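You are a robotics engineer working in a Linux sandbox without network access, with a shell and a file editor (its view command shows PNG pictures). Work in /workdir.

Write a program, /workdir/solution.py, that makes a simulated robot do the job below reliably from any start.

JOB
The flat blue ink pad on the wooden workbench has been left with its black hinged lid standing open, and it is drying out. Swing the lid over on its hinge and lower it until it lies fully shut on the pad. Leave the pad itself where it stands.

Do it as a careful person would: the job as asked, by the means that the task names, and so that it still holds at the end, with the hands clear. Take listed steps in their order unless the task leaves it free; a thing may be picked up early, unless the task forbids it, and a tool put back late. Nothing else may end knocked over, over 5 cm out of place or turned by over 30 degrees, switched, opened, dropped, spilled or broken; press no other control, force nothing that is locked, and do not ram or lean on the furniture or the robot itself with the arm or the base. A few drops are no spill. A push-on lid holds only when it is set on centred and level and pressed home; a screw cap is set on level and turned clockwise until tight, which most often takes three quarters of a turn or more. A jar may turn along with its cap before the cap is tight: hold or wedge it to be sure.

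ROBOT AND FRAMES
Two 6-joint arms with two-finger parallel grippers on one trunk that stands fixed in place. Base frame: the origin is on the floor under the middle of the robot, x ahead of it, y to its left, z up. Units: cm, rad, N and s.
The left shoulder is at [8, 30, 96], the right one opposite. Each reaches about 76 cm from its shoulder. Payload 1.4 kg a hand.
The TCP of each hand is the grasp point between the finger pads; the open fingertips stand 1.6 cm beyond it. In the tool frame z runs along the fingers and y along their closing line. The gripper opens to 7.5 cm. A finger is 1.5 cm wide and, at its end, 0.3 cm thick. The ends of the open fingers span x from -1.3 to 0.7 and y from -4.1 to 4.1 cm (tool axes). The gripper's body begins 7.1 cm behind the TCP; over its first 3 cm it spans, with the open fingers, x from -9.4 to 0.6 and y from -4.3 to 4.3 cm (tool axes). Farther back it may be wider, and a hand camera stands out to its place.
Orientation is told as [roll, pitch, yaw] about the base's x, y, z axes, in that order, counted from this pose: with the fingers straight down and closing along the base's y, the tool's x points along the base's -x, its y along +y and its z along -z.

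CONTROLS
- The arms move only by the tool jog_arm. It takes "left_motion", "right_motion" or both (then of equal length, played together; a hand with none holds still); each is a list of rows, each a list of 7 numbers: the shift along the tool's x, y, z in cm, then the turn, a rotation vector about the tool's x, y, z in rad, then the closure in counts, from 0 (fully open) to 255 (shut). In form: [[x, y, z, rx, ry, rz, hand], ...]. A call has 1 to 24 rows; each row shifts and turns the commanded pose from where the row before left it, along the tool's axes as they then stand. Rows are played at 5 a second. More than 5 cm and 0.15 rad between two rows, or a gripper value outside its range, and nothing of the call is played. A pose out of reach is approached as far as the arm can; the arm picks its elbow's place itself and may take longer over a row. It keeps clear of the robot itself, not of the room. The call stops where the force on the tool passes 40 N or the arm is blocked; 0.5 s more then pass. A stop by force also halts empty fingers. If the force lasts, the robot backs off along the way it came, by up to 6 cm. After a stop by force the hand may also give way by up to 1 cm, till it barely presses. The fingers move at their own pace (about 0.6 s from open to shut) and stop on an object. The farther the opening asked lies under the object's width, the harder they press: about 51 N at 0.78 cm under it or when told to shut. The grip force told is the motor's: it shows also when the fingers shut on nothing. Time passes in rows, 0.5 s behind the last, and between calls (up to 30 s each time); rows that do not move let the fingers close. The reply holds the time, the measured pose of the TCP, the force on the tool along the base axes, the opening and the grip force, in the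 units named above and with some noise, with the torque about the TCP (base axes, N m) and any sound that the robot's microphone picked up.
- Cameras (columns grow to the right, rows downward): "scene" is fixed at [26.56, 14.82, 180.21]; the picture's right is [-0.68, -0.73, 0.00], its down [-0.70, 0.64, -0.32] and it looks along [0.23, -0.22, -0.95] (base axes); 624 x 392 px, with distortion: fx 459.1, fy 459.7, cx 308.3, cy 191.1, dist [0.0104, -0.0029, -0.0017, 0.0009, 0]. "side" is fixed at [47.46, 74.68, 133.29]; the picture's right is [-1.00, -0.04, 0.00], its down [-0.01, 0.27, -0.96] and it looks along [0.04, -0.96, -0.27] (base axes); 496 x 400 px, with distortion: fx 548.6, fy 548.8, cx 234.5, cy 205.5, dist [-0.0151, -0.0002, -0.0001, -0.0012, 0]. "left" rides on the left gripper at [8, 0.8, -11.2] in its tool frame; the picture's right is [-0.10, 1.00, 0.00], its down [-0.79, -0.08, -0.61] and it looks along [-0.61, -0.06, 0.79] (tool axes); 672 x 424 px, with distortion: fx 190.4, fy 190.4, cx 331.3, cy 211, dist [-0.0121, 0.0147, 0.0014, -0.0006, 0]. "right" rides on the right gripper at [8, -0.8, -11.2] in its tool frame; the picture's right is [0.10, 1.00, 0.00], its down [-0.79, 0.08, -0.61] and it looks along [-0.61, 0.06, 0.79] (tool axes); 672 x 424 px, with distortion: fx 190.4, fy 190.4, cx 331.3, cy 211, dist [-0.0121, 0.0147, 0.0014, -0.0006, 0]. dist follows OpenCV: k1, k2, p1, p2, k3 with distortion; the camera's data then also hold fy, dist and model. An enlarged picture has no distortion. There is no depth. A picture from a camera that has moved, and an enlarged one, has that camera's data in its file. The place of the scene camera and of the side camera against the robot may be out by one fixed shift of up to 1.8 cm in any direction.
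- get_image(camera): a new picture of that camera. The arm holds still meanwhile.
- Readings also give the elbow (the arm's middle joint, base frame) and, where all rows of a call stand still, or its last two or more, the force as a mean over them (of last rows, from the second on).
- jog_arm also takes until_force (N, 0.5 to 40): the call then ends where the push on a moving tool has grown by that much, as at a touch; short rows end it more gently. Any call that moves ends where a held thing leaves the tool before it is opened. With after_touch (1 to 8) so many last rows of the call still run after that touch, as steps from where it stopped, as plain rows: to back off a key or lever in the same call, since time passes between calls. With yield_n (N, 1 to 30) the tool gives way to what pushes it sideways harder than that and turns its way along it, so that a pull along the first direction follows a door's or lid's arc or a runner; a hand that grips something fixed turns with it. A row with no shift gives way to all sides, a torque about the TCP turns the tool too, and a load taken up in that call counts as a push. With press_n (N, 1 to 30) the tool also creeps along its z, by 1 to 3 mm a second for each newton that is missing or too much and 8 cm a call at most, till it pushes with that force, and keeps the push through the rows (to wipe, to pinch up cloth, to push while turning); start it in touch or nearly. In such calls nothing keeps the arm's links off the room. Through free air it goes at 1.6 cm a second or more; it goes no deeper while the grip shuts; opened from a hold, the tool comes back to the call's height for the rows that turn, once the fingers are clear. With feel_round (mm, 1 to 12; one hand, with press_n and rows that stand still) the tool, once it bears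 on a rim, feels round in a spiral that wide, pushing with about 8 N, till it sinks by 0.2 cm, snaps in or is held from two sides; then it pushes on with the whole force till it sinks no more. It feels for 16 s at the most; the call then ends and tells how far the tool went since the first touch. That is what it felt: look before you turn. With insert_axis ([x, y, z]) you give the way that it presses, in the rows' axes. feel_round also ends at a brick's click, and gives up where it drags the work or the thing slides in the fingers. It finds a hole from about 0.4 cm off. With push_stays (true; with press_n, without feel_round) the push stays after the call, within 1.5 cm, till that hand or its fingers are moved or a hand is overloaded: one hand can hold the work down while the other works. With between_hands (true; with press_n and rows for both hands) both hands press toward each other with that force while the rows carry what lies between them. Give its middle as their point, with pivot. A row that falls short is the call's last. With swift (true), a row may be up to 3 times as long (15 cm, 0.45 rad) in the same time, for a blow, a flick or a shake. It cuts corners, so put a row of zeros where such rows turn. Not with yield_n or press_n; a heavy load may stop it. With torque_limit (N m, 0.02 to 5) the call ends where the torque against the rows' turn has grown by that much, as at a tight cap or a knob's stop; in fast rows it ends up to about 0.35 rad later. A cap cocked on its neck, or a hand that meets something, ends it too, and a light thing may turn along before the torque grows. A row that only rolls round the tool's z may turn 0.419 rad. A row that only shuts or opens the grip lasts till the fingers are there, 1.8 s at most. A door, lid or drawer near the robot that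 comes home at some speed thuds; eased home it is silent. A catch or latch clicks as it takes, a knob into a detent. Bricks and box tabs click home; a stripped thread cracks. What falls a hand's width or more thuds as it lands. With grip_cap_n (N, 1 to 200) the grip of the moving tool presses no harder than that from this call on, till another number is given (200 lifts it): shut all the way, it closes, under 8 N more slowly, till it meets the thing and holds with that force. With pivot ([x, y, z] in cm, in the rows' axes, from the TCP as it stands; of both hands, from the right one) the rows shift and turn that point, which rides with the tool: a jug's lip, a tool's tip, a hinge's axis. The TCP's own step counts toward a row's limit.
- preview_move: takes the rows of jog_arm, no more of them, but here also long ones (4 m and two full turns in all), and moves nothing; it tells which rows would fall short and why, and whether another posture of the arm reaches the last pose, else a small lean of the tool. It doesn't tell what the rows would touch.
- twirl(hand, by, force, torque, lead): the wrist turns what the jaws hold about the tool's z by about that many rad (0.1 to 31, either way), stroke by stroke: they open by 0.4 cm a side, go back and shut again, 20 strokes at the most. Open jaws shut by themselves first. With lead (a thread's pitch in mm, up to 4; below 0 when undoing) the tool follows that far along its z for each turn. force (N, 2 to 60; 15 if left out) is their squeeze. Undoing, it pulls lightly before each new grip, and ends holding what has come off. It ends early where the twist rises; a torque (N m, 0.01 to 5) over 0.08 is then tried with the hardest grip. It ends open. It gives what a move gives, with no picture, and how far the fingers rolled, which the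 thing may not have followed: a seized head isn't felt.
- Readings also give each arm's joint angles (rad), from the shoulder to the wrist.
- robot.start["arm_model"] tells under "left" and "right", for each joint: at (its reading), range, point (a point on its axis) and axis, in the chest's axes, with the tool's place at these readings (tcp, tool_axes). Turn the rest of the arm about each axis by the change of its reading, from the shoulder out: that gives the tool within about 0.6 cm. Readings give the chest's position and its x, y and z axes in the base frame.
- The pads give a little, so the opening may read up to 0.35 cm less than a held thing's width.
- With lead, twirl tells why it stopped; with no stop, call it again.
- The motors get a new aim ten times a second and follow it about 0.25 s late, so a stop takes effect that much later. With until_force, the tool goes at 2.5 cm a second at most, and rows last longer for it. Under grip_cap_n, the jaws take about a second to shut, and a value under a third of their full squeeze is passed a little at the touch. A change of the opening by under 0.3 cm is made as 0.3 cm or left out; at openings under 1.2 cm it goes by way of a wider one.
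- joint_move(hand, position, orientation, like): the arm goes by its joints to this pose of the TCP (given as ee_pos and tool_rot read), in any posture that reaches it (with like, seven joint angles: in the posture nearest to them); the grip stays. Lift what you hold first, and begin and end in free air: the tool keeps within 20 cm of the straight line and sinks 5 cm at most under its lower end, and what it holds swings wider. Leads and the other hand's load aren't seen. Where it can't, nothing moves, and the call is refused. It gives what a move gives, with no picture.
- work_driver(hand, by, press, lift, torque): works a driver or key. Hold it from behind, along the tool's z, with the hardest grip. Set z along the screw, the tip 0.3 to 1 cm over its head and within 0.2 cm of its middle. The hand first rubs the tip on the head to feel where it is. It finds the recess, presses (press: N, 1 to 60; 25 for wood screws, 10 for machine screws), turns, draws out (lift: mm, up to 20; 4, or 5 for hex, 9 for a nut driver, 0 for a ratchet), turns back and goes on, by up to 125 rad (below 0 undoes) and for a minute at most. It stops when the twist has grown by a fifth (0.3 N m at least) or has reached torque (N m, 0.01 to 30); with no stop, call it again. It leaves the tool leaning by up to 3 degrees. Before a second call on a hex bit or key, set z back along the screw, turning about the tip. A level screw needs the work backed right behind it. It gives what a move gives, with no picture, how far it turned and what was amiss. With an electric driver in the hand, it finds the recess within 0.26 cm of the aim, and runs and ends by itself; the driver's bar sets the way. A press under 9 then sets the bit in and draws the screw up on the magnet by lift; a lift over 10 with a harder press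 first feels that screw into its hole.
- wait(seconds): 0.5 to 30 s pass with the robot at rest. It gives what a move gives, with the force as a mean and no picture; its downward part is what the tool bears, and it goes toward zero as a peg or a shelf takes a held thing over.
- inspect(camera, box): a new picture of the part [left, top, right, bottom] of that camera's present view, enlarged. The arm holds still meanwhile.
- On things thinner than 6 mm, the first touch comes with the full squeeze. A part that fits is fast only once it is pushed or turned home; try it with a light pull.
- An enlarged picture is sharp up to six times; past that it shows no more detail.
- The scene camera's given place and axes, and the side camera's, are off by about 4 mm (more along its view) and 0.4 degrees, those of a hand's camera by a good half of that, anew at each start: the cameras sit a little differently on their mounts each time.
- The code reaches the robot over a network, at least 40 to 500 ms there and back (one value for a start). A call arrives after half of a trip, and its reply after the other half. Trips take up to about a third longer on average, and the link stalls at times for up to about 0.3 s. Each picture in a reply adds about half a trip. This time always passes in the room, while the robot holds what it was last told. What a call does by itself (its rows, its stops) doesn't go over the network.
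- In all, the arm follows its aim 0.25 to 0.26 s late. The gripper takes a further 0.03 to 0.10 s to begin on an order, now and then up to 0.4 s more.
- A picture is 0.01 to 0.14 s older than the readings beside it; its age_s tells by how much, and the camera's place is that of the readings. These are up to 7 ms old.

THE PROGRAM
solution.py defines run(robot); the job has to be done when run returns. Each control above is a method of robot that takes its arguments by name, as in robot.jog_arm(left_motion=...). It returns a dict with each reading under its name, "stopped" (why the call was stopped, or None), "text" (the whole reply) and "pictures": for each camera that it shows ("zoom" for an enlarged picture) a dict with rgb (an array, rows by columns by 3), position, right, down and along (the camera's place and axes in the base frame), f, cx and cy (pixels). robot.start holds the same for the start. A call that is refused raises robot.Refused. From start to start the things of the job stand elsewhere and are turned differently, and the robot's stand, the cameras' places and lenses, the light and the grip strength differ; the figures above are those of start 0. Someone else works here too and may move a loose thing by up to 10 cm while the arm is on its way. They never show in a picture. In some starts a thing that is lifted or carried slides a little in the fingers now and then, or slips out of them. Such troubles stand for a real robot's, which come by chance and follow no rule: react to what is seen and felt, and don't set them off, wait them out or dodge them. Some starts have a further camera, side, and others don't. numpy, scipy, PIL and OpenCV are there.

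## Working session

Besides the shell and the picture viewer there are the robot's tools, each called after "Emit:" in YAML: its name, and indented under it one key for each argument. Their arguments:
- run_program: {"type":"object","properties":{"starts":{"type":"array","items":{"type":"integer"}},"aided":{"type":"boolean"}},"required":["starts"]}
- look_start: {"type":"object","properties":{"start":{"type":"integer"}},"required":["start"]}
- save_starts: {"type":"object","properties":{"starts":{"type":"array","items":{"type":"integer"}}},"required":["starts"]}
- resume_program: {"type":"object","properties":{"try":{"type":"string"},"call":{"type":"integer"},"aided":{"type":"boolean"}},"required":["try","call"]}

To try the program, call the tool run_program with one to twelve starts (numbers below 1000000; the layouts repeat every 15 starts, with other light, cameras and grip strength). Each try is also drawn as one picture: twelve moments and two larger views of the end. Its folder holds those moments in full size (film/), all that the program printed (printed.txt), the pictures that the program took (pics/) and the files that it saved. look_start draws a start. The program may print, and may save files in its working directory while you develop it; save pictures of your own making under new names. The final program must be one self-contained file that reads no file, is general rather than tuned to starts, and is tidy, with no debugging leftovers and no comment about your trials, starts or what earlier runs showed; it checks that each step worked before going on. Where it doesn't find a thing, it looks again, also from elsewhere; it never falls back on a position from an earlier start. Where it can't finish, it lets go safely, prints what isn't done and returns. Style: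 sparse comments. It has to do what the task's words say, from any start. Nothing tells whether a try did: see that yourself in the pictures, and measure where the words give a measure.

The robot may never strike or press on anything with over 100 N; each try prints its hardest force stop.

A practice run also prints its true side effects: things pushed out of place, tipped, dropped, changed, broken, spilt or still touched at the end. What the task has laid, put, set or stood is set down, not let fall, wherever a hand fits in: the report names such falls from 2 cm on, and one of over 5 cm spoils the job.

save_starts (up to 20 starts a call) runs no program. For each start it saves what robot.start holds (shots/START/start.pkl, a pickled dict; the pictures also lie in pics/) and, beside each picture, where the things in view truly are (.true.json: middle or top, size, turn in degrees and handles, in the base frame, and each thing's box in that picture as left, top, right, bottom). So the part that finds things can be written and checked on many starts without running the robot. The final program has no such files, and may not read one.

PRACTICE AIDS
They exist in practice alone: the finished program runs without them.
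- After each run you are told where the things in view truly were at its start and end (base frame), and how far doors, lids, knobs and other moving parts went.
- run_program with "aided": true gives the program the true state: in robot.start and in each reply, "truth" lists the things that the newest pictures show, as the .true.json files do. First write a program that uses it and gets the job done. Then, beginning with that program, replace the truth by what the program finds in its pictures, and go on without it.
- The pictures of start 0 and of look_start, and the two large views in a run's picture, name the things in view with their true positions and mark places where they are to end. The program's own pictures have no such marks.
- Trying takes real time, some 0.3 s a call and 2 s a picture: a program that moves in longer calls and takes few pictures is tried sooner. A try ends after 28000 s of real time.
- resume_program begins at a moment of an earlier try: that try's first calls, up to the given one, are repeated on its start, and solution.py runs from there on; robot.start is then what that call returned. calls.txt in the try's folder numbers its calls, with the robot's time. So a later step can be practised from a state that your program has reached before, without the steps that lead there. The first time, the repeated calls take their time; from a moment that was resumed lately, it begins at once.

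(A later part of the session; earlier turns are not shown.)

Emit:
run_program:
  starts: [100,101,102,103,104,105,106,107]

```text
start 100: the program ran to its end; ended at 92 s after 67 calls; force stops 0; side effects: none; picture: runs/020_start100/film.png
truly, at the start (base frame, cm): ink pad lid middle [63.0, -15.7, 94.4], turned to 92.2 degrees (shut 0.0, open 180.0); boxed bulb middle [57.8, 32.0, 95.7], turned -77.0 degrees; stock card middle [54.8, 16.0, 90.0], turned -90.0 degrees; boxed bulb middle [54.8, 43.0, 95.7], turned -90.0 degrees; right dispatch bench drawer middle [64.5, -20.9, 77.8], slid to 0.0 (shut 0.0, open 41.5); ink pad middle [63.0, -11.4, 90.7], turned -180.0 degrees; boxed bulb middle [56.8, 55.0, 95.7], turned -78.0 degrees; stock card middle [53.8, 0.0, 90.0], turned -85.0 degrees; sponge middle [76.8, -28.0, 91.6]; rubber stamp middle [73.8, -11.6, 93.9], turned -90.0 degrees; desk fan speed dial middle [67.3, -57.0, 94.7], turned to 0.0 degrees (shut 0.0, open 120.0); front open carton flap middle [75.3, 35.0, 107.8], turned to 135.0 degrees (shut 0.0, open 150.0); left dispatch bench drawer middle [64.5, 64.9, 77.8], slid to 0.0 (shut 0.0, open 41.5)
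truly, at the end (base frame, cm): ink pad lid middle [63.0, -11.4, 91.4], turned to -0.0 degrees (shut 0.0, open 180.0); boxed bulb middle [57.8, 32.0, 95.7], turned -77.0 degrees; stock card middle [54.8, 16.0, 90.0], turned -90.0 degrees; boxed bulb middle [54.8, 43.0, 95.7], turned -90.0 degrees; boxed bulb middle [56.8, 55.0, 95.7], turned -78.0 degrees; ink pad middle [63.0, -11.4, 90.7], turned 180.0 degrees; stock card middle [53.8, 0.0, 90.0], turned -85.0 degrees; right dispatch bench drawer middle [64.5, -20.9, 77.8], slid to 0.0 (shut 0.0, open 41.5); sponge middle [76.8, -28.0, 91.6]; desk fan speed dial middle [67.3, -57.0, 94.7], turned to 0.0 degrees (shut 0.0, open 120.0); rubber stamp middle [73.8, -11.6, 93.9], turned -90.0 degrees; front open carton flap middle [75.3, 35.0, 107.8], turned to 135.0 degrees (shut 0.0, open 150.0); desk fan vanes middle [70.1, -57.0, 116.5], turned to 0.0 degrees (shut 0.0, open 180.0); desk fan middle [74.3, -57.0, 109.9], turned -90.0 degrees; left dispatch bench drawer middle [64.5, 64.9, 77.8], slid to 0.0 (shut 0.0, open 41.5)
truly, parts that move: ink pad lid turns from 0 (shut) to 180 (open) degrees: 92.2 at the start, -0 to 92.2 on the way, -0 at the end; right dispatch bench drawer slides from 0 (shut) to 415 (open) mm: 0 at the start, 0 to 0 on the way, 0 at the end; desk fan speed dial turns from 0 (shut) to 120 (open) degrees: 0 at the start, 0 to 0 on the way, 0 at the end; front open carton flap turns from 0 (shut) to 150 (open) degrees: 135 at the start, 135 to 135 on the way, 135 at the end; left dispatch bench drawer slides from 0 (shut) to 415 (open) mm: 0 at the start, 0 to 0 on the way, 0 at the end; desk fan vanes turns from 0 (shut) to 180 (open) degrees: 0 at the start, 0 to 0 on the way, 0 at the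 end; right open carton flap turns from 0 (shut) to 150 (open) degrees: 118 at the start, 118 to 118 on the way, 118 at the end
Done: the lid lies shut on the pad.

start 101: the program ran to its end; ended at 89 s after 63 calls; force stops 0; side effects: none; picture: runs/020_start101/film.png
truly, at the start (base frame, cm): ink pad lid middle [63.0, -15.7, 94.4], turned to 92.2 degrees (shut 0.0, open 180.0); boxed bulb middle [57.8, 32.0, 95.7], turned -77.0 degrees; stock card middle [54.8, 16.0, 90.0], turned -90.0 degrees; boxed bulb middle [54.8, 43.0, 95.7], turned -90.0 degrees; right dispatch bench drawer middle [64.5, -20.9, 77.8], slid to 0.0 (shut 0.0, open 41.5); ink pad middle [63.0, -11.4, 90.7], turned -180.0 degrees; boxed bulb middle [56.8, 55.0, 95.7], turned -78.0 degrees; stock card middle [53.8, 0.0, 90.0], turned -85.0 degrees; sponge middle [76.8, -28.0, 91.6]; desk fan speed dial middle [67.3, -57.0, 94.7], turned to 0.0 degrees (shut 0.0, open 120.0); front open carton flap middle [75.3, 35.0, 107.8], turned to 135.0 degrees (shut 0.0, open 150.0); left dispatch bench drawer middle [64.5, 64.9, 77.8], slid to 0.0 (shut 0.0, open 41.5)
truly, at the end (base frame, cm): ink pad lid middle [63.0, -11.4, 91.4], turned to -0.0 degrees (shut 0.0, open 180.0); boxed bulb middle [57.8, 32.0, 95.7], turned -77.0 degrees; stock card middle [54.8, 16.0, 90.0], turned -90.0 degrees; boxed bulb middle [54.8, 43.0, 95.7], turned -90.0 degrees; boxed bulb middle [56.8, 55.0, 95.7], turned -78.0 degrees; ink pad middle [63.0, -11.4, 90.7], turned -180.0 degrees; stock card middle [53.8, 0.0, 90.0], turned -85.0 degrees; right dispatch bench drawer middle [64.5, -20.9, 77.8], slid to 0.0 (shut 0.0, open 41.5); sponge middle [76.8, -28.0, 91.6];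 desk fan speed dial middle [67.3, -57.0, 94.7], turned to 0.0 degrees (shut 0.0, open 120.0); front open carton flap middle [75.3, 35.0, 107.8], turned to 135.0 degrees (shut 0.0, open 150.0); desk fan vanes middle [70.1, -57.0, 116.5], turned to 0.0 degrees (shut 0.0, open 180.0); desk fan middle [74.3, -57.0, 109.9], turned -90.0 degrees; left dispatch bench drawer middle [64.5, 64.9, 77.8], slid to 0.0 (shut 0.0, open 41.5)
truly, parts that move: ink pad lid turns from 0 (shut) to 180 (open) degrees: 92.2 at the start, -0 to 92.2 on the way, -0 at the end; right dispatch bench drawer slides from 0 (shut) to 415 (open) mm: 0 at the start, 0 to 0 on the way, 0 at the end; desk fan speed dial turns from 0 (shut) to 120 (open) degrees: 0 at the start, 0 to 0 on the way, 0 at the end; front open carton flap turns from 0 (shut) to 150 (open) degrees: 135 at the start, 135 to 135 on the way, 135 at the end; left dispatch bench drawer slides from 0 (shut) to 415 (open) mm: 0 at the start, 0 to 0 on the way, 0 at the end; desk fan vanes turns from 0 (shut) to 180 (open) degrees: 0 at the start, 0 to 0 on the way, 0 at the end; right open carton flap turns from 0 (shut) to 150 (open) degrees: 118 at the start, 118 to 118 on the way, 118 at the end
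Done: the lid lies shut on the pad.

start 102: the program ran to its end; ended at 82 s after 58 calls; force stops 0; side effects: none; picture: runs/020_start102/film.png
truly, at the start (base frame, cm): ink pad lid middle [63.0, -10.7, 94.4], turned to 92.2 degrees (shut 0.0, open 180.0); stock card middle [54.8, 21.0, 90.0], turned -90.0 degrees; boxed bulb middle [57.8, 37.0, 95.7], turned -77.0 degrees; boxed bulb middle [54.8, 48.0, 95.7], turned -90.0 degrees; stock card middle [53.8, 5.0, 90.0], turned -85.0 degrees; right dispatch bench drawer middle [64.5, -15.9, 77.8], slid to 0.0 (shut 0.0, open 41.5); ink pad middle [63.0, -6.4, 90.7], turned -180.0 degrees; boxed bulb middle [56.8, 60.0, 95.7], turned -78.0 degrees; desk fan speed dial middle [67.3, -52.0, 94.7], turned to 0.0 degrees (shut 0.0, open 120.0); rubber stamp middle [73.8, 18.8, 93.9], turned -90.0 degrees; sponge middle [76.8, -23.0, 91.6]; front open carton flap middle [75.3, 40.0, 107.8], turned to 135.0 degrees (shut 0.0, open 150.0); desk fan middle [74.3, -52.0, 109.9], turned -90.0 degrees
truly, at the end (base frame, cm): ink pad lid middle [63.1, -6.4, 91.4], turned to -0.0 degrees (shut 0.0, open 180.0); stock card middle [54.8, 21.0, 90.0], turned -90.0 degrees; boxed bulb middle [57.8, 37.0, 95.7], turned -77.0 degrees; boxed bulb middle [54.8, 48.0, 95.7], turned -90.0 degrees; stock card middle [53.8, 5.0, 90.0], turned -85.0 degrees; boxed bulb middle [56.8, 60.0, 95.7], turned -78.0 degrees; ink pad middle [63.1, -6.4, 90.7], turned 180.0 degrees; desk fan speed dial middle [67.3, -52.0, 94.7], turned to 0.0 degrees (shut 0.0, open 120.0); rubber stamp middle [73.8, 18.8, 93.9], turned -90.0 degrees; desk fan vanes middle [70.1, -52.0, 116.5], turned to 0.0 degrees (shut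 0.0, open 180.0); right dispatch bench drawer middle [64.5, -15.9, 77.8], slid to 0.0 (shut 0.0, open 41.5); sponge middle [76.8, -23.0, 91.6]; desk fan middle [74.3, -52.0, 109.9], turned -90.0 degrees; front open carton flap middle [75.3, 40.0, 107.8], turned to 135.0 degrees (shut 0.0, open 150.0)
truly, parts that move: ink pad lid turns from 0 (shut) to 180 (open) degrees: 92.2 at the start, -0 to 92.2 on the way, -0 at the end; right dispatch bench drawer slides from 0 (shut) to 415 (open) mm: 0 at the start, 0 to 0 on the way, 0 at the end; desk fan speed dial turns from 0 (shut) to 120 (open) degrees: 0 at the start, 0 to 0 on the way, 0 at the end; front open carton flap turns from 0 (shut) to 150 (open) degrees: 135 at the start, 135 to 135 on the way, 135 at the end; desk fan vanes turns from 0 (shut) to 180 (open) degrees: 0 at the start, 0 to 0 on the way, 0 at the end; right open carton flap turns from 0 (shut) to 150 (open) degrees: 118 at the start, 118 to 118 on the way, 118 at the end
Done: the lid lies shut on the pad.

start 103: the program ran to its end; ended at 93 s after 54 calls; force stops 0; side effects: none; picture: runs/020_start103/film.png
truly, at the start (base frame, cm): ink pad lid middle [63.0, -10.7, 94.4], turned to 92.2 degrees (shut 0.0, open 180.0); stock card middle [54.8, 21.0, 90.0], turned -90.0 degrees; boxed bulb middle [57.8, 37.0, 95.7], turned -77.0 degrees; boxed bulb middle [54.8, 48.0, 95.7], turned -90.0 degrees; stock card middle [53.8, 5.0, 90.0], turned -85.0 degrees; right dispatch bench drawer middle [64.5, -15.9, 77.8], slid to 0.0 (shut 0.0, open 41.5); ink pad middle [63.0, -6.4, 90.7], turned -180.0 degrees; rubber stamp middle [73.8, 27.1, 93.9], turned -90.0 degrees; boxed bulb middle [56.8, 60.0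, 95.7], turned -78.0 degrees; desk fan speed dial middle [67.3, -52.0, 94.7], turned to 0.0 degrees (shut 0.0, open 120.0); sponge middle [76.8, -23.0, 91.6]; front open carton flap middle [75.3, 40.0, 107.8], turned to 135.0 degrees (shut 0.0, open 150.0); desk fan middle [74.3, -52.0, 109.9], turned -90.0 degrees
truly, at the end (base frame, cm): ink pad lid middle [63.0, -6.4, 91.4], turned to -0.0 degrees (shut 0.0, open 180.0); stock card middle [54.8, 21.0, 90.0], turned -90.0 degrees; boxed bulb middle [57.8, 37.0, 95.7], turned -77.0 degrees; boxed bulb middle [54.8, 48.0, 95.7], turned -90.0 degrees; stock card middle [53.8, 5.0, 90.0], turned -85.0 degrees; rubber stamp middle [73.8, 27.1, 93.9], turned -90.0 degrees; ink pad middle [63.0, -6.4, 90.7], turned 180.0 degrees; boxed bulb middle [56.8, 60.0, 95.7], turned -78.0 degrees; desk fan speed dial middle [67.3, -52.0, 94.7], turned to 0.0 degrees (shut 0.0, open 120.0); desk fan vanes middle [70.1, -52.0, 116.5], turned to 0.0 degrees (shut 0.0, open 180.0); right dispatch bench drawer middle [64.5, -15.9, 77.8], slid to 0.0 (shut 0.0, open 41.5); sponge middle [76.8, -23.0, 91.6]; desk fan middle [74.3, -52.0, 109.9], turned -90.0 degrees; front open carton flap middle [75.3, 40.0, 107.8], turned to 135.0 degrees (shut 0.0, open 150.0)
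truly, parts that move: ink pad lid turns from 0 (shut) to 180 (open) degrees: 92.2 at the start, -0 to 92.2 on the way, -0 at the end; right dispatch bench drawer slides from 0 (shut) to 415 (open) mm: 0 at the start, 0 to 0 on the way, 0 at the end; desk fan speed dial turns from 0 (shut) to 120 (open) degrees: 0 at the start, 0 to 0 on the way, 0 at the end; front open carton flap turns from 0 (shut) to 150 (open) degrees: 135 at the start, 135 to 135 on the way, 135 at the end; desk fan vanes turns from 0 (shut) to 180 (open) degrees: 0 at the start, 0 to 0 on the way, 0 at the end; right open carton flap turns from 0 (shut) to 150 (open) degrees: 118 at the start, 118 to 118 on the way, 118 at the end
Done: the lid lies shut on the pad.

start 104: the program ran to its end; ended at 86 s after 60 calls; force stops 0; side effects: none; picture: runs/020_start104/film.png
truly, at the start (base frame, cm): ink pad lid middle [63.0, -10.7, 94.4], turned to 92.2 degrees (shut 0.0, open 180.0); stock card middle [54.8, 21.0, 90.0], turned -90.0 degrees; boxed bulb middle [57.8, 37.0, 95.7], turned -77.0 degrees; boxed bulb middle [54.8, 48.0, 95.7], turned -90.0 degrees; stock card middle [53.8, 5.0, 90.0], turned -85.0 degrees; right dispatch bench drawer middle [64.5, -15.9, 77.8], slid to 0.0 (shut 0.0, open 41.5); ink pad middle [63.0, -6.4, 90.7], turned -180.0 degrees; rubber stamp middle [73.8, 27.1, 93.9], turned -90.0 degrees; boxed bulb middle [56.8, 60.0, 95.7], turned -78.0 degrees; desk fan speed dial middle [67.3, -52.0, 94.7], turned to 0.0 degrees (shut 0.0, open 120.0); sponge middle [76.8, -23.0, 91.6]; front open carton flap middle [75.3, 40.0, 107.8], turned to 135.0 degrees (shut 0.0, open 150.0); desk fan middle [74.3, -52.0, 109.9], turned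 -90.0 degrees
truly, at the end (base frame, cm): ink pad lid middle [63.0, -6.4, 91.4], turned to -0.0 degrees (shut 0.0, open 180.0); stock card middle [54.8, 21.0, 90.0], turned -90.0 degrees; boxed bulb middle [57.8, 37.0, 95.7], turned -77.0 degrees; boxed bulb middle [54.8, 48.0, 95.7], turned -90.0 degrees; stock card middle [53.8, 5.0, 90.0], turned -85.0 degrees; rubber stamp middle [73.8, 27.1, 93.9], turned -90.0 degrees; boxed bulb middle [56.8, 60.0, 95.7], turned -78.0 degrees; ink pad middle [63.0, -6.4, 90.7], turned -180.0 degrees; desk fan speed dial middle [67.3, -52.0, 94.7], turned to 0.0 degrees (shut 0.0, open 120.0); desk fan vanes middle [70.1, -52.0, 116.5], turned to 0.0 degrees (shut 0.0, open 180.0); right dispatch bench drawer middle [64.5, -15.9, 77.8], slid to 0.0 (shut 0.0, open 41.5); sponge middle [76.8, -23.0, 91.6]; desk fan middle [74.3, -52.0, 109.9], turned -90.0 degrees; front open carton flap middle [75.3, 40.0, 107.8], turned to 135.0 degrees (shut 0.0, open 150.0)
truly, parts that move: ink pad lid turns from 0 (shut) to 180 (open) degrees: 92.2 at the start, -0 to 92.2 on the way, -0 at the end; right dispatch bench drawer slides from 0 (shut) to 415 (open) mm: 0 at the start, 0 to 0 on the way, 0 at the end; desk fan speed dial turns from 0 (shut) to 120 (open) degrees: 0 at the start, 0 to 0 on the way, 0 at the end; front open carton flap turns from 0 (shut) to 150 (open) degrees: 135 at the start, 135 to 135 on the way, 135 at the end; desk fan vanes turns from 0 (shut) to 180 (open) degrees: 0 at the start, 0 to 0 on the way, 0 at the end; right open carton flap turns from 0 (shut) to 150 (open) degrees: 118 at the start, 118 to 118 on the way, 118 at the end
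Done: the lid lies shut on the pad.

start 105: the program ran to its end; ended at 88 s after 59 calls; force stops 0; side effects: none; picture: runs/020_start105/film.png
truly, at the start (base frame, cm): ink pad lid middle [63.0, -10.7, 94.4], turned to 92.2 degrees (shut 0.0, open 180.0); stock card middle [54.8, 21.0, 90.0], turned -90.0 degrees; boxed bulb middle [57.8, 37.0, 95.7], turned -77.0 degrees; boxed bulb middle [54.8, 48.0, 95.7], turned -90.0 degrees; stock card middle [53.8, 5.0, 90.0], turned -85.0 degrees; right dispatch bench drawer middle [64.5, -15.9, 77.8], slid to 0.0 (shut 0.0, open 41.5); ink pad middle [63.0, -6.4, 90.7], turned -180.0 degrees; boxed bulb middle [56.8, 60.0, 95.7], turned -78.0 degrees; rubber stamp middle [73.8, 20.2, 93.9], turned -90.0 degrees; desk fan speed dial middle [67.3, -52.0, 94.7], turned to 0.0 degrees (shut 0.0, open 120.0); sponge middle [76.8, -23.0, 91.6]; front open carton flap middle [75.3, 40.0, 107.8], turned to 135.0 degrees (shut 0.0, open 150.0); desk fan middle [74.3, -52.0, 109.9], turned -90.0 degrees
truly, at the end (base frame, cm): ink pad lid middle [63.0, -6.4, 91.4], turned to -0.0 degrees (shut 0.0, open 180.0); stock card middle [54.8, 21.0, 90.0], turned -90.0 degrees; boxed bulb middle [57.8, 37.0, 95.7], turned -77.0 degrees; boxed bulb middle [54.8, 48.0, 95.7], turned -90.0 degrees; stock card middle [53.8, 5.0, 90.0], turned -85.0 degrees; boxed bulb middle [56.8, 60.0, 95.7], turned -78.0 degrees; rubber stamp middle [73.8, 20.2, 93.9], turned -90.0 degrees; ink pad middle [63.0, -6.4, 90.7], turned 180.0 degrees; desk fan speed dial middle [67.3, -52.0, 94.7], turned to 0.0 degrees (shut 0.0, open 120.0); desk fan vanes middle [70.1, -52.0, 116.5], turned to 0.0 degrees (shut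 0.0, open 180.0); sponge middle [76.8, -23.0, 91.6]; right dispatch bench drawer middle [64.5, -15.9, 77.8], slid to 0.0 (shut 0.0, open 41.5); desk fan middle [74.3, -52.0, 109.9], turned -90.0 degrees; front open carton flap middle [75.3, 40.0, 107.8], turned to 135.0 degrees (shut 0.0, open 150.0)
truly, parts that move: ink pad lid turns from 0 (shut) to 180 (open) degrees: 92.2 at the start, -0 to 92.2 on the way, -0 at the end; right dispatch bench drawer slides from 0 (shut) to 415 (open) mm: 0 at the start, 0 to 0 on the way, 0 at the end; desk fan speed dial turns from 0 (shut) to 120 (open) degrees: 0 at the start, 0 to 0 on the way, 0 at the end; front open carton flap turns from 0 (shut) to 150 (open) degrees: 135 at the start, 135 to 135 on the way, 135 at the end; desk fan vanes turns from 0 (shut) to 180 (open) degrees: 0 at the start, 0 to 0 on the way, 0 at the end; right open carton flap turns from 0 (shut) to 150 (open) degrees: 118 at the start, 118 to 118 on the way, 118 at the end
Done: the lid lies shut on the pad.

start 106: the program ran to its end; ended at 97 s after 58 calls; force stops 0; side effects: none; picture: runs/020_start106/film.png
truly, at the start (base frame, cm): ink pad lid middle [63.0, -10.7, 94.4], turned to 92.2 degrees (shut 0.0, open 180.0); stock card middle [54.8, 21.0, 90.0], turned -90.0 degrees; boxed bulb middle [57.8, 37.0, 95.7], turned -77.0 degrees; boxed bulb middle [54.8, 48.0, 95.7], turned -90.0 degrees; stock card middle [53.8, 5.0, 90.0], turned -85.0 degrees; right dispatch bench drawer middle [64.5, -15.9, 77.8], slid to 0.0 (shut 0.0, open 41.5); ink pad middle [63.0, -6.4, 90.7], turned -180.0 degrees; boxed bulb middle [56.8, 60.0, 95.7], turned -78.0 degrees; desk fan speed dial middle [67.3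, -52.0, 94.7], turned to 0.0 degrees (shut 0.0, open 120.0); sponge middle [76.8, -23.0, 91.6]; front open carton flap middle [75.3, 40.0, 107.8], turned to 135.0 degrees (shut 0.0, open 150.0); desk fan middle [74.3, -52.0, 109.9], turned -90.0 degrees
truly, at the end (base frame, cm): ink pad lid middle [63.0, -6.4, 91.4], turned to -0.0 degrees (shut 0.0, open 180.0); stock card middle [54.8, 21.0, 90.0], turned -90.0 degrees; boxed bulb middle [57.8, 37.0, 95.7], turned -77.0 degrees; boxed bulb middle [54.8, 48.0, 95.7], turned -90.0 degrees; stock card middle [53.8, 5.0, 90.0], turned -85.0 degrees; boxed bulb middle [56.8, 60.0, 95.7], turned -78.0 degrees; ink pad middle [63.0, -6.4, 90.7], turned -180.0 degrees; desk fan speed dial middle [67.3, -52.0, 94.7], turned to 0.0 degrees (shut 0.0, open 120.0); desk fan vanes middle [70.1, -52.0, 116.5], turned to 0.0 degrees (shut 0.0, open 180.0); right dispatch bench drawer middle [64.5, -15.9, 77.8], slid to 0.0 (shut 0.0, open 41.5); sponge middle [76.8, -23.0, 91.6]; desk fan middle [74.3, -52.0, 109.9], turned -90.0 degrees; front open carton flap middle [75.3, 40.0, 107.8], turned to 135.0 degrees (shut 0.0, open 150.0)
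truly, parts that move: ink pad lid turns from 0 (shut) to 180 (open) degrees: 92.2 at the start, -0 to 92.2 on the way, -0 at the end; right dispatch bench drawer slides from 0 (shut) to 415 (open) mm: 0 at the start, 0 to 0 on the way, 0 at the end; desk fan speed dial turns from 0 (shut) to 120 (open) degrees: 0 at the start, 0 to 0 on the way, 0 at the end; front open carton flap turns from 0 (shut) to 150 (open) degrees: 135 at the start, 135 to 135 on the way, 135 at the end; right open carton flap turns from 0 (shut) to 150 (open) degrees: 118 at the start, 118 to 118 on the way, 118 at the end; desk fan vanes turns from 0 (shut) to 180 (open) degrees: 0 at the start, 0 to 0 on the way, 0 at the end
Done: the lid lies shut on the pad.

start 107: the program ran to its end; ended at 83 s after 58 calls; force stops 0; side effects: none; picture: runs/020_start107/film.png
truly, at the start (base frame, cm): ink pad lid middle [63.0, -15.7, 94.4], turned to 92.2 degrees (shut 0.0, open 180.0); boxed bulb middle [57.8, 32.0, 95.7], turned -77.0 degrees; stock card middle [54.8, 16.0, 90.0], turned -90.0 degrees; boxed bulb middle [54.8, 43.0, 95.7], turned -90.0 degrees; right dispatch bench drawer middle [64.5, -20.9, 77.8], slid to 0.0 (shut 0.0, open 41.5); ink pad middle [63.0, -11.4, 90.7], turned -180.0 degrees; boxed bulb middle [56.8, 55.0, 95.7], turned -78.0 degrees; stock card middle [53.8, 0.0, 90.0], turned -85.0 degrees; sponge middle [76.8, -28.0, 91.6]; rubber stamp middle [73.8, -14.3, 93.9], turned -90.0 degrees; desk fan speed dial middle [67.3, -57.0, 94.7], turned to 0.0 degrees (shut 0.0, open 120.0); front open carton flap middle [75.3, 35.0, 107.8], turned to 135.0 degrees (shut 0.0, open 150.0); left dispatch bench drawer middle [64.5, 64.9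, 77.8], slid to 0.0 (shut 0.0, open 41.5)
truly, at the end (base frame, cm): ink pad lid middle [63.0, -11.4, 91.4], turned to -0.0 degrees (shut 0.0, open 180.0); boxed bulb middle [57.8, 32.0, 95.7], turned -77.0 degrees; stock card middle [54.8, 16.0, 90.0], turned -90.0 degrees; boxed bulb middle [54.8, 43.0, 95.7], turned -90.0 degrees; boxed bulb middle [56.8, 55.0, 95.7], turned -78.0 degrees; ink pad middle [63.0, -11.4, 90.7], turned -180.0 degrees; stock card middle [53.8, 0.0, 90.0], turned -85.0 degrees; right dispatch bench drawer middle [64.5, -20.9, 77.8], slid to 0.0 (shut 0.0, open 41.5); sponge middle [76.8, -28.0, 91.6]; rubber stamp middle [73.8, -14.3, 93.9], turned -90.0 degrees; desk fan speed dial middle [67.3, -57.0, 94.7], turned to 0.0 degrees (shut 0.0, open 120.0); front open carton flap middle [75.3, 35.0, 107.8], turned to 135.0 degrees (shut 0.0, open 150.0); desk fan vanes middle [70.1, -57.0, 116.5], turned to 0.0 degrees (shut 0.0, open 180.0); desk fan middle [74.3, -57.0, 109.9], turned -90.0 degrees; left dispatch bench drawer middle [64.5, 64.9, 77.8], slid to 0.0 (shut 0.0, open 41.5)
truly, parts that move: ink pad lid turns from 0 (shut) to 180 (open) degrees: 92.2 at the start, -0 to 92.2 on the way, -0 at the end; right dispatch bench drawer slides from 0 (shut) to 415 (open) mm: 0 at the start, 0 to 0 on the way, 0 at the end; desk fan speed dial turns from 0 (shut) to 120 (open) degrees: 0 at the start, 0 to 0 on the way, 0 at the end; front open carton flap turns from 0 (shut) to 150 (open) degrees: 135 at the start, 135 to 135 on the way, 135 at the end; left dispatch bench drawer slides from 0 (shut) to 415 (open) mm: 0 at the start, 0 to 0 on the way, 0 at the end; desk fan vanes turns from 0 (shut) to 180 (open) degrees: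 0 at the start, 0 to 0 on the way, 0 at the end; right open carton flap turns from 0 (shut) to 150 (open) degrees: 118 at the start, 118 to 118 on the way, 118 at the end
Done: the lid lies shut on the pad.
```

Emit:
run_program:
  starts: [108,109,110,111,112,113,114]

```text
start 108: the program ran to its end; ended at 101 s after 69 calls; force stops 0; side effects: none; picture: runs/021_start108/film.png
truly, at the start (base frame, cm): ink pad lid middle [63.0, -15.7, 94.4], turned to 92.2 degrees (shut 0.0, open 180.0); boxed bulb middle [57.8, 32.0, 95.7], turned -77.0 degrees; stock card middle [54.8, 16.0, 90.0], turned -90.0 degrees; boxed bulb middle [54.8, 43.0, 95.7], turned -90.0 degrees; right dispatch bench drawer middle [64.5, -20.9, 77.8], slid to 0.0 (shut 0.0, open 41.5); ink pad middle [63.0, -11.4, 90.7], turned -180.0 degrees; boxed bulb middle [56.8, 55.0, 95.7], turned -78.0 degrees; stock card middle [53.8, 0.0, 90.0], turned -85.0 degrees; rubber stamp middle [65.4, 4.0, 93.9], turned -90.0 degrees; sponge middle [76.8, -28.0, 91.6]; desk fan speed dial middle [67.3, -57.0, 94.7], turned to 0.0 degrees (shut 0.0, open 120.0); front open carton flap middle [75.3, 35.0, 107.8], turned to 135.0 degrees (shut 0.0, open 150.0); left dispatch bench drawer middle [64.5, 64.9, 77.8], slid to 0.0 (shut 0.0, open 41.5)
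truly, at the end (base frame, cm): ink pad lid middle [63.0, -11.4, 91.4], turned to -0.0 degrees (shut 0.0, open 180.0); boxed bulb middle [57.8, 32.0, 95.7], turned -77.0 degrees; stock card middle [54.8, 16.0, 90.0], turned -90.0 degrees; boxed bulb middle [54.8, 43.0, 95.7], turned -90.0 degrees; boxed bulb middle [56.8, 55.0, 95.7], turned -78.0 degrees; ink pad middle [63.0, -11.4, 90.7], turned 180.0 degrees; stock card middle [53.8, 0.0, 90.0], turned -85.0 degrees; right dispatch bench drawer middle [64.5, -20.9, 77.8], slid to 0.0 (shut 0.0, open 41.5); rubber stamp middle [65.4, 4.0, 93.9], turned -90.0 degrees; sponge middle [76.8, -28.0, 91.6]; desk fan speed dial middle [67.3, -57.0, 94.7], turned to 0.0 degrees (shut 0.0, open 120.0); front open carton flap middle [75.3, 35.0, 107.8], turned to 135.0 degrees (shut 0.0, open 150.0); desk fan vanes middle [70.1, -57.0, 116.5], turned to 0.0 degrees (shut 0.0, open 180.0); desk fan middle [74.3, -57.0, 109.9], turned -90.0 degrees; left dispatch bench drawer middle [64.5, 64.9, 77.8], slid to 0.0 (shut 0.0, open 41.5)
truly, parts that move: ink pad lid turns from 0 (shut) to 180 (open) degrees: 92.2 at the start, -0 to 92.2 on the way, -0 at the end; right dispatch bench drawer slides from 0 (shut) to 415 (open) mm: 0 at the start, 0 to 0 on the way, 0 at the end; desk fan speed dial turns from 0 (shut) to 120 (open) degrees: 0 at the start, 0 to 0 on the way, 0 at the end; front open carton flap turns from 0 (shut) to 150 (open) degrees: 135 at the start, 135 to 135 on the way, 135 at the end; left dispatch bench drawer slides from 0 (shut) to 415 (open) mm: 0 at the start, 0 to 0 on the way, 0 at the end; desk fan vanes turns from 0 (shut) to 180 (open) degrees: 0 at the start, 0 to 0 on the way, 0 at the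 end; right open carton flap turns from 0 (shut) to 150 (open) degrees: 118 at the start, 118 to 118 on the way, 118 at the end
Done: the lid lies shut on the pad.

start 109: the program ran to its end; ended at 92 s after 59 calls; force stops 0; side effects: none; picture: runs/021_start109/film.png
truly, at the start (base frame, cm): ink pad lid middle [63.0, -10.7, 94.4], turned to 92.2 degrees (shut 0.0, open 180.0); stock card middle [54.8, 21.0, 90.0], turned -90.0 degrees; boxed bulb middle [57.8, 37.0, 95.7], turned -77.0 degrees; boxed bulb middle [54.8, 48.0, 95.7], turned -90.0 degrees; stock card middle [53.8, 5.0, 90.0], turned -85.0 degrees; right dispatch bench drawer middle [64.5, -15.9, 77.8], slid to 0.0 (shut 0.0, open 41.5); rubber stamp middle [62.8, 9.0, 93.9], turned -90.0 degrees; ink pad middle [63.0, -6.4, 90.7], turned -180.0 degrees; boxed bulb middle [56.8, 60.0, 95.7], turned -78.0 degrees; desk fan speed dial middle [67.3, -52.0, 94.7], turned to 0.0 degrees (shut 0.0, open 120.0); sponge middle [76.8, -23.0, 91.6]; front open carton flap middle [75.3, 40.0, 107.8], turned to 135.0 degrees (shut 0.0, open 150.0); desk fan middle [74.3, -52.0, 109.9], turned -90.0 degrees
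truly, at the end (base frame, cm): ink pad lid middle [63.0, -6.4, 91.4], turned to -0.0 degrees (shut 0.0, open 180.0); stock card middle [54.8, 21.0, 90.0], turned -90.0 degrees; boxed bulb middle [57.8, 37.0, 95.7], turned -77.0 degrees; boxed bulb middle [54.8, 48.0, 95.7], turned -90.0 degrees; stock card middle [53.8, 5.0, 90.0], turned -85.0 degrees; rubber stamp middle [62.8, 9.0, 93.9], turned -90.0 degrees; ink pad middle [63.0, -6.4, 90.7], turned -180.0 degrees; boxed bulb middle [56.8, 60.0, 95.7], turned -78.0 degrees; desk fan speed dial middle [67.3, -52.0, 94.7], turned to 0.0 degrees (shut 0.0, open 120.0); right dispatch bench drawer middle [64.5, -15.9, 77.8], slid to 0.0 (shut 0.0, open 41.5); desk fan vanes middle [70.1, -52.0, 116.5], turned to 0.0 degrees (shut 0.0, open 180.0); sponge middle [76.8, -23.0, 91.6]; desk fan middle [74.3, -52.0, 109.9], turned -90.0 degrees; front open carton flap middle [75.3, 40.0, 107.8], turned to 135.0 degrees (shut 0.0, open 150.0)
truly, parts that move: ink pad lid turns from 0 (shut) to 180 (open) degrees: 92.2 at the start, -0 to 92.2 on the way, -0 at the end; right dispatch bench drawer slides from 0 (shut) to 415 (open) mm: 0 at the start, 0 to 0 on the way, 0 at the end; desk fan speed dial turns from 0 (shut) to 120 (open) degrees: 0 at the start, 0 to 0 on the way, 0 at the end; front open carton flap turns from 0 (shut) to 150 (open) degrees: 135 at the start, 135 to 135 on the way, 135 at the end; desk fan vanes turns from 0 (shut) to 180 (open) degrees: 0 at the start, 0 to 0 on the way, 0 at the end
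Done: the lid lies shut on the pad.

start 110: the program ran to its end; ended at 89 s after 60 calls; force stops 0; side effects: none; picture: runs/021_start110/film.png
truly, at the start (base frame, cm): ink pad lid middle [63.0, -10.7, 94.4], turned to 92.2 degrees (shut 0.0, open 180.0); stock card middle [54.8, 21.0, 90.0], turned -90.0 degrees; boxed bulb middle [57.8, 37.0, 95.7], turned -77.0 degrees; boxed bulb middle [54.8, 48.0, 95.7], turned -90.0 degrees; stock card middle [53.8, 5.0, 90.0], turned -85.0 degrees; right dispatch bench drawer middle [64.5, -15.9, 77.8], slid to 0.0 (shut 0.0, open 41.5); rubber stamp middle [61.6, 9.0, 93.9], turned -90.0 degrees; ink pad middle [63.0, -6.4, 90.7], turned -180.0 degrees; boxed bulb middle [56.8, 60.0, 95.7], turned -78.0 degrees; desk fan speed dial middle [67.3, -52.0, 94.7], turned to 0.0 degrees (shut 0.0, open 120.0); sponge middle [76.8, -23.0, 91.6]; front open carton flap middle [75.3, 40.0, 107.8], turned to 135.0 degrees (shut 0.0, open 150.0); desk fan middle [74.3, -52.0, 109.9], turned -90.0 degrees
truly, at the end (base frame, cm): ink pad lid middle [63.0, -6.4, 91.4], turned to -0.0 degrees (shut 0.0, open 180.0); stock card middle [54.8, 21.0, 90.0], turned -90.0 degrees; boxed bulb middle [57.8, 37.0, 95.7], turned -77.0 degrees; boxed bulb middle [54.8, 48.0, 95.7], turned -90.0 degrees; stock card middle [53.8, 5.0, 90.0], turned -85.0 degrees; rubber stamp middle [61.6, 9.0, 93.9], turned -90.0 degrees; ink pad middle [63.0, -6.4, 90.7], turned 180.0 degrees; desk fan speed dial middle [67.3, -52.0, 94.7], turned to 0.0 degrees (shut 0.0, open 120.0); boxed bulb middle [56.8, 60.0, 95.7], turned -78.0 degrees; right dispatch bench drawer middle [64.5, -15.9, 77.8], slid to 0.0 (shut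 0.0, open 41.5); desk fan vanes middle [70.1, -52.0, 116.5], turned to 0.0 degrees (shut 0.0, open 180.0); sponge middle [76.8, -23.0, 91.6]; desk fan middle [74.3, -52.0, 109.9], turned -90.0 degrees; front open carton flap middle [75.3, 40.0, 107.8], turned to 135.0 degrees (shut 0.0, open 150.0)
truly, parts that move: ink pad lid turns from 0 (shut) to 180 (open) degrees: 92.2 at the start, -0 to 92.2 on the way, -0 at the end; right dispatch bench drawer slides from 0 (shut) to 415 (open) mm: 0 at the start, 0 to 0 on the way, 0 at the end; desk fan speed dial turns from 0 (shut) to 120 (open) degrees: 0 at the start, 0 to 0 on the way, 0 at the end; front open carton flap turns from 0 (shut) to 150 (open) degrees: 135 at the start, 135 to 135 on the way, 135 at the end; right open carton flap turns from 0 (shut) to 150 (open) degrees: 118 at the start, 118 to 118 on the way, 118 at the end; desk fan vanes turns from 0 (shut) to 180 (open) degrees: 0 at the start, 0 to 0 on the way, 0 at the end
Done: the lid lies shut on the pad.

start 111: the program ran to its end; ended at 97 s after 56 calls; force stops 0; side effects: none; picture: runs/021_start111/film.png
truly, at the start (base frame, cm): ink pad lid middle [63.0, -10.7, 94.4], turned to 92.2 degrees (shut 0.0, open 180.0); stock card middle [54.8, 21.0, 90.0], turned -90.0 degrees; boxed bulb middle [57.8, 37.0, 95.7], turned -77.0 degrees; boxed bulb middle [54.8, 48.0, 95.7], turned -90.0 degrees; stock card middle [53.8, 5.0, 90.0], turned -85.0 degrees; right dispatch bench drawer middle [64.5, -15.9, 77.8], slid to 0.0 (shut 0.0, open 41.5); ink pad middle [63.0, -6.4, 90.7], turned -180.0 degrees; rubber stamp middle [73.8, 25.3, 93.9], turned -90.0 degrees; boxed bulb middle [56.8, 60.0, 95.7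], turned -78.0 degrees; desk fan speed dial middle [67.3, -52.0, 94.7], turned to 0.0 degrees (shut 0.0, open 120.0); sponge middle [76.8, -23.0, 91.6]; front open carton flap middle [75.3, 40.0, 107.8], turned to 135.0 degrees (shut 0.0, open 150.0); desk fan middle [74.3, -52.0, 109.9], turned -90.0 degrees
truly, at the end (base frame, cm): ink pad lid middle [63.0, -6.4, 91.4], turned to -0.0 degrees (shut 0.0, open 180.0); stock card middle [54.8, 21.0, 90.0], turned -90.0 degrees; boxed bulb middle [57.8, 37.0, 95.7], turned -77.0 degrees; boxed bulb middle [54.8, 48.0, 95.7], turned -90.0 degrees; stock card middle [53.8, 5.0, 90.0], turned -85.0 degrees; rubber stamp middle [73.8, 25.3, 93.9], turned -90.0 degrees; ink pad middle [63.0, -6.4, 90.7], turned -180.0 degrees; boxed bulb middle [56.8, 60.0, 95.7], turned -78.0 degrees; desk fan speed dial middle [67.3, -52.0, 94.7], turned to 0.0 degrees (shut 0.0, open 120.0); right dispatch bench drawer middle [64.5, -15.9, 77.8], slid to 0.0 (shut 0.0, open 41.5); sponge middle [76.8, -23.0, 91.6]; desk fan vanes middle [70.1, -52.0, 116.5], turned to 0.0 degrees (shut 0.0, open 180.0); desk fan middle [74.3, -52.0, 109.9], turned -90.0 degrees; front open carton flap middle [75.3, 40.0, 107.8], turned to 135.0 degrees (shut 0.0, open 150.0)
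truly, parts that move: ink pad lid turns from 0 (shut) to 180 (open) degrees: 92.2 at the start, -0 to 92.2 on the way, -0 at the end; right dispatch bench drawer slides from 0 (shut) to 415 (open) mm: 0 at the start, 0 to 0 on the way, 0 at the end; desk fan speed dial turns from 0 (shut) to 120 (open) degrees: 0 at the start, 0 to 0 on the way, 0 at the end; front open carton flap turns from 0 (shut) to 150 (open) degrees: 135 at the start, 135 to 135 on the way, 135 at the end; desk fan vanes turns from 0 (shut) to 180 (open) degrees: 0 at the start, 0 to 0 on the way, 0 at the end; right open carton flap turns from 0 (shut) to 150 (open) degrees: 118 at the start, 118 to 118 on the way, 118 at the end
Done: the lid lies shut on the pad.

start 112: the program ran to its end; ended at 97 s after 57 calls; force stops 0; side effects: none; picture: runs/021_start112/film.png
truly, at the start (base frame, cm): ink pad lid middle [63.0, -5.7, 94.4], turned to 92.2 degrees (shut 0.0, open 180.0); stock card middle [54.8, 26.0, 90.0], turned -90.0 degrees; boxed bulb middle [57.8, 42.0, 95.7], turned -77.0 degrees; stock card middle [53.8, 10.0, 90.0], turned -85.0 degrees; boxed bulb middle [54.8, 53.0, 95.7], turned -90.0 degrees; right dispatch bench drawer middle [64.5, -10.9, 77.8], slid to 0.0 (shut 0.0, open 41.5); desk fan speed dial middle [67.3, -47.0, 94.7], turned to 0.0 degrees (shut 0.0, open 120.0); rubber stamp middle [68.3, 14.0, 93.9], turned -90.0 degrees; ink pad middle [63.0, -1.4, 90.7], turned -180.0 degrees; sponge middle [76.8, -18.0, 91.6]; boxed bulb middle [56.8, 65.0, 95.7], turned -78.0 degrees; desk fan middle [74.3, -47.0, 109.9], turned -90.0 degrees; front open carton flap middle [75.3, 45.0, 107.8], turned to 135.0 degrees (shut 0.0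, open 150.0); desk fan vanes middle [70.1, -47.0, 116.5], turned to 0.0 degrees (shut 0.0, open 180.0)
truly, at the end (base frame, cm): ink pad lid middle [63.0, -1.4, 91.4], turned to -0.0 degrees (shut 0.0, open 180.0); stock card middle [54.8, 26.0, 90.0], turned -90.0 degrees; boxed bulb middle [57.8, 42.0, 95.7], turned -77.0 degrees; stock card middle [53.8, 10.0, 90.0], turned -85.0 degrees; boxed bulb middle [54.8, 53.0, 95.7], turned -90.0 degrees; desk fan speed dial middle [67.3, -47.0, 94.7], turned to 0.0 degrees (shut 0.0, open 120.0); rubber stamp middle [68.3, 14.0, 93.9], turned -90.0 degrees; desk fan vanes middle [70.1, -47.0, 116.5], turned to 0.0 degrees (shut 0.0, open 180.0); desk fan middle [74.3, -47.0, 109.9], turned -90.0 degrees; ink pad middle [63.0, -1.4, 90.7], turned -180.0 degrees; boxed bulb middle [56.8, 65.0, 95.7], turned -78.0 degrees; sponge middle [76.8, -18.0, 91.6]; right dispatch bench drawer middle [64.5, -10.9, 77.8], slid to 0.0 (shut 0.0, open 41.5); front open carton flap middle [75.3, 45.0, 107.8], turned to 135.0 degrees (shut 0.0, open 150.0)
truly, parts that move: ink pad lid turns from 0 (shut) to 180 (open) degrees: 92.2 at the start, -0 to 92.2 on the way, -0 at the end; right dispatch bench drawer slides from 0 (shut) to 415 (open) mm: 0 at the start, 0 to 0 on the way, 0 at the end; desk fan speed dial turns from 0 (shut) to 120 (open) degrees: 0 at the start, 0 to 0 on the way, 0 at the end; front open carton flap turns from 0 (shut) to 150 (open) degrees: 135 at the start, 135 to 135 on the way, 135 at the end; desk fan vanes turns from 0 (shut) to 180 (open) degrees: 0 at the start, 0 to 0 on the way, 0 at the end; right open carton flap turns from 0 (shut) to 150 (open) degrees: 118 at the start, 118 to 118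 on the way, 118 at the end
Done: the lid lies shut on the pad.

start 113: the program ran to its end; ended at 99 s after 59 calls; force stops 0; side effects: none; picture: runs/021_start113/film.png
truly, at the start (base frame, cm): ink pad lid middle [68.0, -15.7, 94.4], turned to 92.2 degrees (shut 0.0, open 180.0); boxed bulb middle [62.8, 32.0, 95.7], turned -77.0 degrees; stock card middle [59.8, 16.0, 90.0], turned -90.0 degrees; boxed bulb middle [59.8, 43.0, 95.7], turned -90.0 degrees; right dispatch bench drawer middle [69.5, -20.9, 77.8], slid to 0.0 (shut 0.0, open 41.5); ink pad middle [68.0, -11.4, 90.7], turned -180.0 degrees; boxed bulb middle [61.8, 55.0, 95.7], turned -78.0 degrees; stock card middle [58.8, 0.0, 90.0], turned -85.0 degrees; sponge middle [81.8, -28.0, 91.6]; desk fan speed dial middle [72.3, -57.0, 94.7], turned to 0.0 degrees (shut 0.0, open 120.0); rubber stamp middle [78.8, -9.2, 93.9], turned -90.0 degrees
truly, at the end (base frame, cm): ink pad lid middle [68.0, -11.4, 91.4], turned to -0.0 degrees (shut 0.0, open 180.0); boxed bulb middle [62.8, 32.0, 95.7], turned -77.0 degrees; stock card middle [59.8, 16.0, 90.0], turned -90.0 degrees; boxed bulb middle [59.8, 43.0, 95.7], turned -90.0 degrees; boxed bulb middle [61.8, 55.0, 95.7], turned -78.0 degrees; ink pad middle [68.0, -11.4, 90.7], turned -180.0 degrees; stock card middle [58.8, 0.0, 90.0], turned -85.0 degrees; right dispatch bench drawer middle [69.5, -20.9, 77.8], slid to 0.0 (shut 0.0, open 41.5); desk fan speed dial middle [72.3, -57.0, 94.7], turned to 0.0 degrees (shut 0.0, open 120.0); sponge middle [81.8, -28.0, 91.6]; rubber stamp middle [78.8, -9.2, 93.9], turned -90.0 degrees; desk fan vanes middle [75.1, -57.0, 116.5], turned to 0.0 degrees (shut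 0.0, open 180.0)
truly, parts that move: ink pad lid turns from 0 (shut) to 180 (open) degrees: 92.2 at the start, -0 to 92.2 on the way, -0 at the end; right dispatch bench drawer slides from 0 (shut) to 415 (open) mm: 0 at the start, 0 to 0 on the way, 0 at the end; desk fan speed dial turns from 0 (shut) to 120 (open) degrees: 0 at the start, 0 to 0 on the way, 0 at the end; desk fan vanes turns from 0 (shut) to 180 (open) degrees: 0 at the start, 0 to 0 on the way, 0 at the end; right open carton flap turns from 0 (shut) to 150 (open) degrees: 118 at the start, 118 to 118 on the way, 118 at the end
Done: the lid lies shut on the pad.

start 114: the program ran to its end; ended at 79 s after 58 calls; force stops 0; side effects: none; picture: runs/021_start114/film.png
truly, at the start (base frame, cm): ink pad lid middle [63.0, -10.7, 94.4], turned to 92.2 degrees (shut 0.0, open 180.0); stock card middle [54.8, 21.0, 90.0], turned -90.0 degrees; boxed bulb middle [57.8, 37.0, 95.7], turned -77.0 degrees; boxed bulb middle [54.8, 48.0, 95.7], turned -90.0 degrees; stock card middle [53.8, 5.0, 90.0], turned -85.0 degrees; right dispatch bench drawer middle [64.5, -15.9, 77.8], slid to 0.0 (shut 0.0, open 41.5); rubber stamp middle [61.8, 9.0, 93.9], turned -90.0 degrees; ink pad middle [63.0, -6.4, 90.7], turned -180.0 degrees; boxed bulb middle [56.8, 60.0, 95.7], turned -78.0 degrees; desk fan speed dial middle [67.3, -52.0, 94.7], turned to 0.0 degrees (shut 0.0, open 120.0); sponge middle [76.8, -23.0, 91.6]; front open carton flap middle [75.3, 40.0, 107.8], turned to 135.0 degrees (shut 0.0, open 150.0); desk fan middle [74.3, -52.0, 109.9], turned -90.0 degrees
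truly, at the end (base frame, cm): ink pad lid middle [63.0, -6.4, 91.4], turned to -0.0 degrees (shut 0.0, open 180.0); stock card middle [54.8, 21.0, 90.0], turned -90.0 degrees; boxed bulb middle [57.8, 37.0, 95.7], turned -77.0 degrees; boxed bulb middle [54.8, 48.0, 95.7], turned -90.0 degrees; stock card middle [53.8, 5.0, 90.0], turned -85.0 degrees; rubber stamp middle [61.8, 9.0, 93.9], turned -90.0 degrees; ink pad middle [63.0, -6.4, 90.7], turned -180.0 degrees; boxed bulb middle [56.8, 60.0, 95.7], turned -78.0 degrees; desk fan speed dial middle [67.3, -52.0, 94.7], turned to 0.0 degrees (shut 0.0, open 120.0); right dispatch bench drawer middle [64.5, -15.9, 77.8], slid to 0.0 (shut 0.0, open 41.5); desk fan vanes middle [70.1, -52.0, 116.5], turned to 0.0 degrees (shut 0.0, open 180.0); sponge middle [76.8, -23.0, 91.6]; desk fan middle [74.3, -52.0, 109.9], turned -90.0 degrees; front open carton flap middle [75.3, 40.0, 107.8], turned to 135.0 degrees (shut 0.0, open 150.0)
truly, parts that move: ink pad lid turns from 0 (shut) to 180 (open) degrees: 92.2 at the start, -0 to 92.2 on the way, -0 at the end; right dispatch bench drawer slides from 0 (shut) to 415 (open) mm: 0 at the start, 0 to 0 on the way, 0 at the end; desk fan speed dial turns from 0 (shut) to 120 (open) degrees: 0 at the start, 0 to 0 on the way, 0 at the end; front open carton flap turns from 0 (shut) to 150 (open) degrees: 135 at the start, 135 to 135 on the way, 135 at the end; desk fan vanes turns from 0 (shut) to 180 (open) degrees: 0 at the start, 0 to 0 on the way, 0 at the end; right open carton flap turns from 0 (shut) to 150 (open) degrees: 118 at the start, 118 to 118 on the way, 118 at the end
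Done: the lid lies shut on the pad.
```

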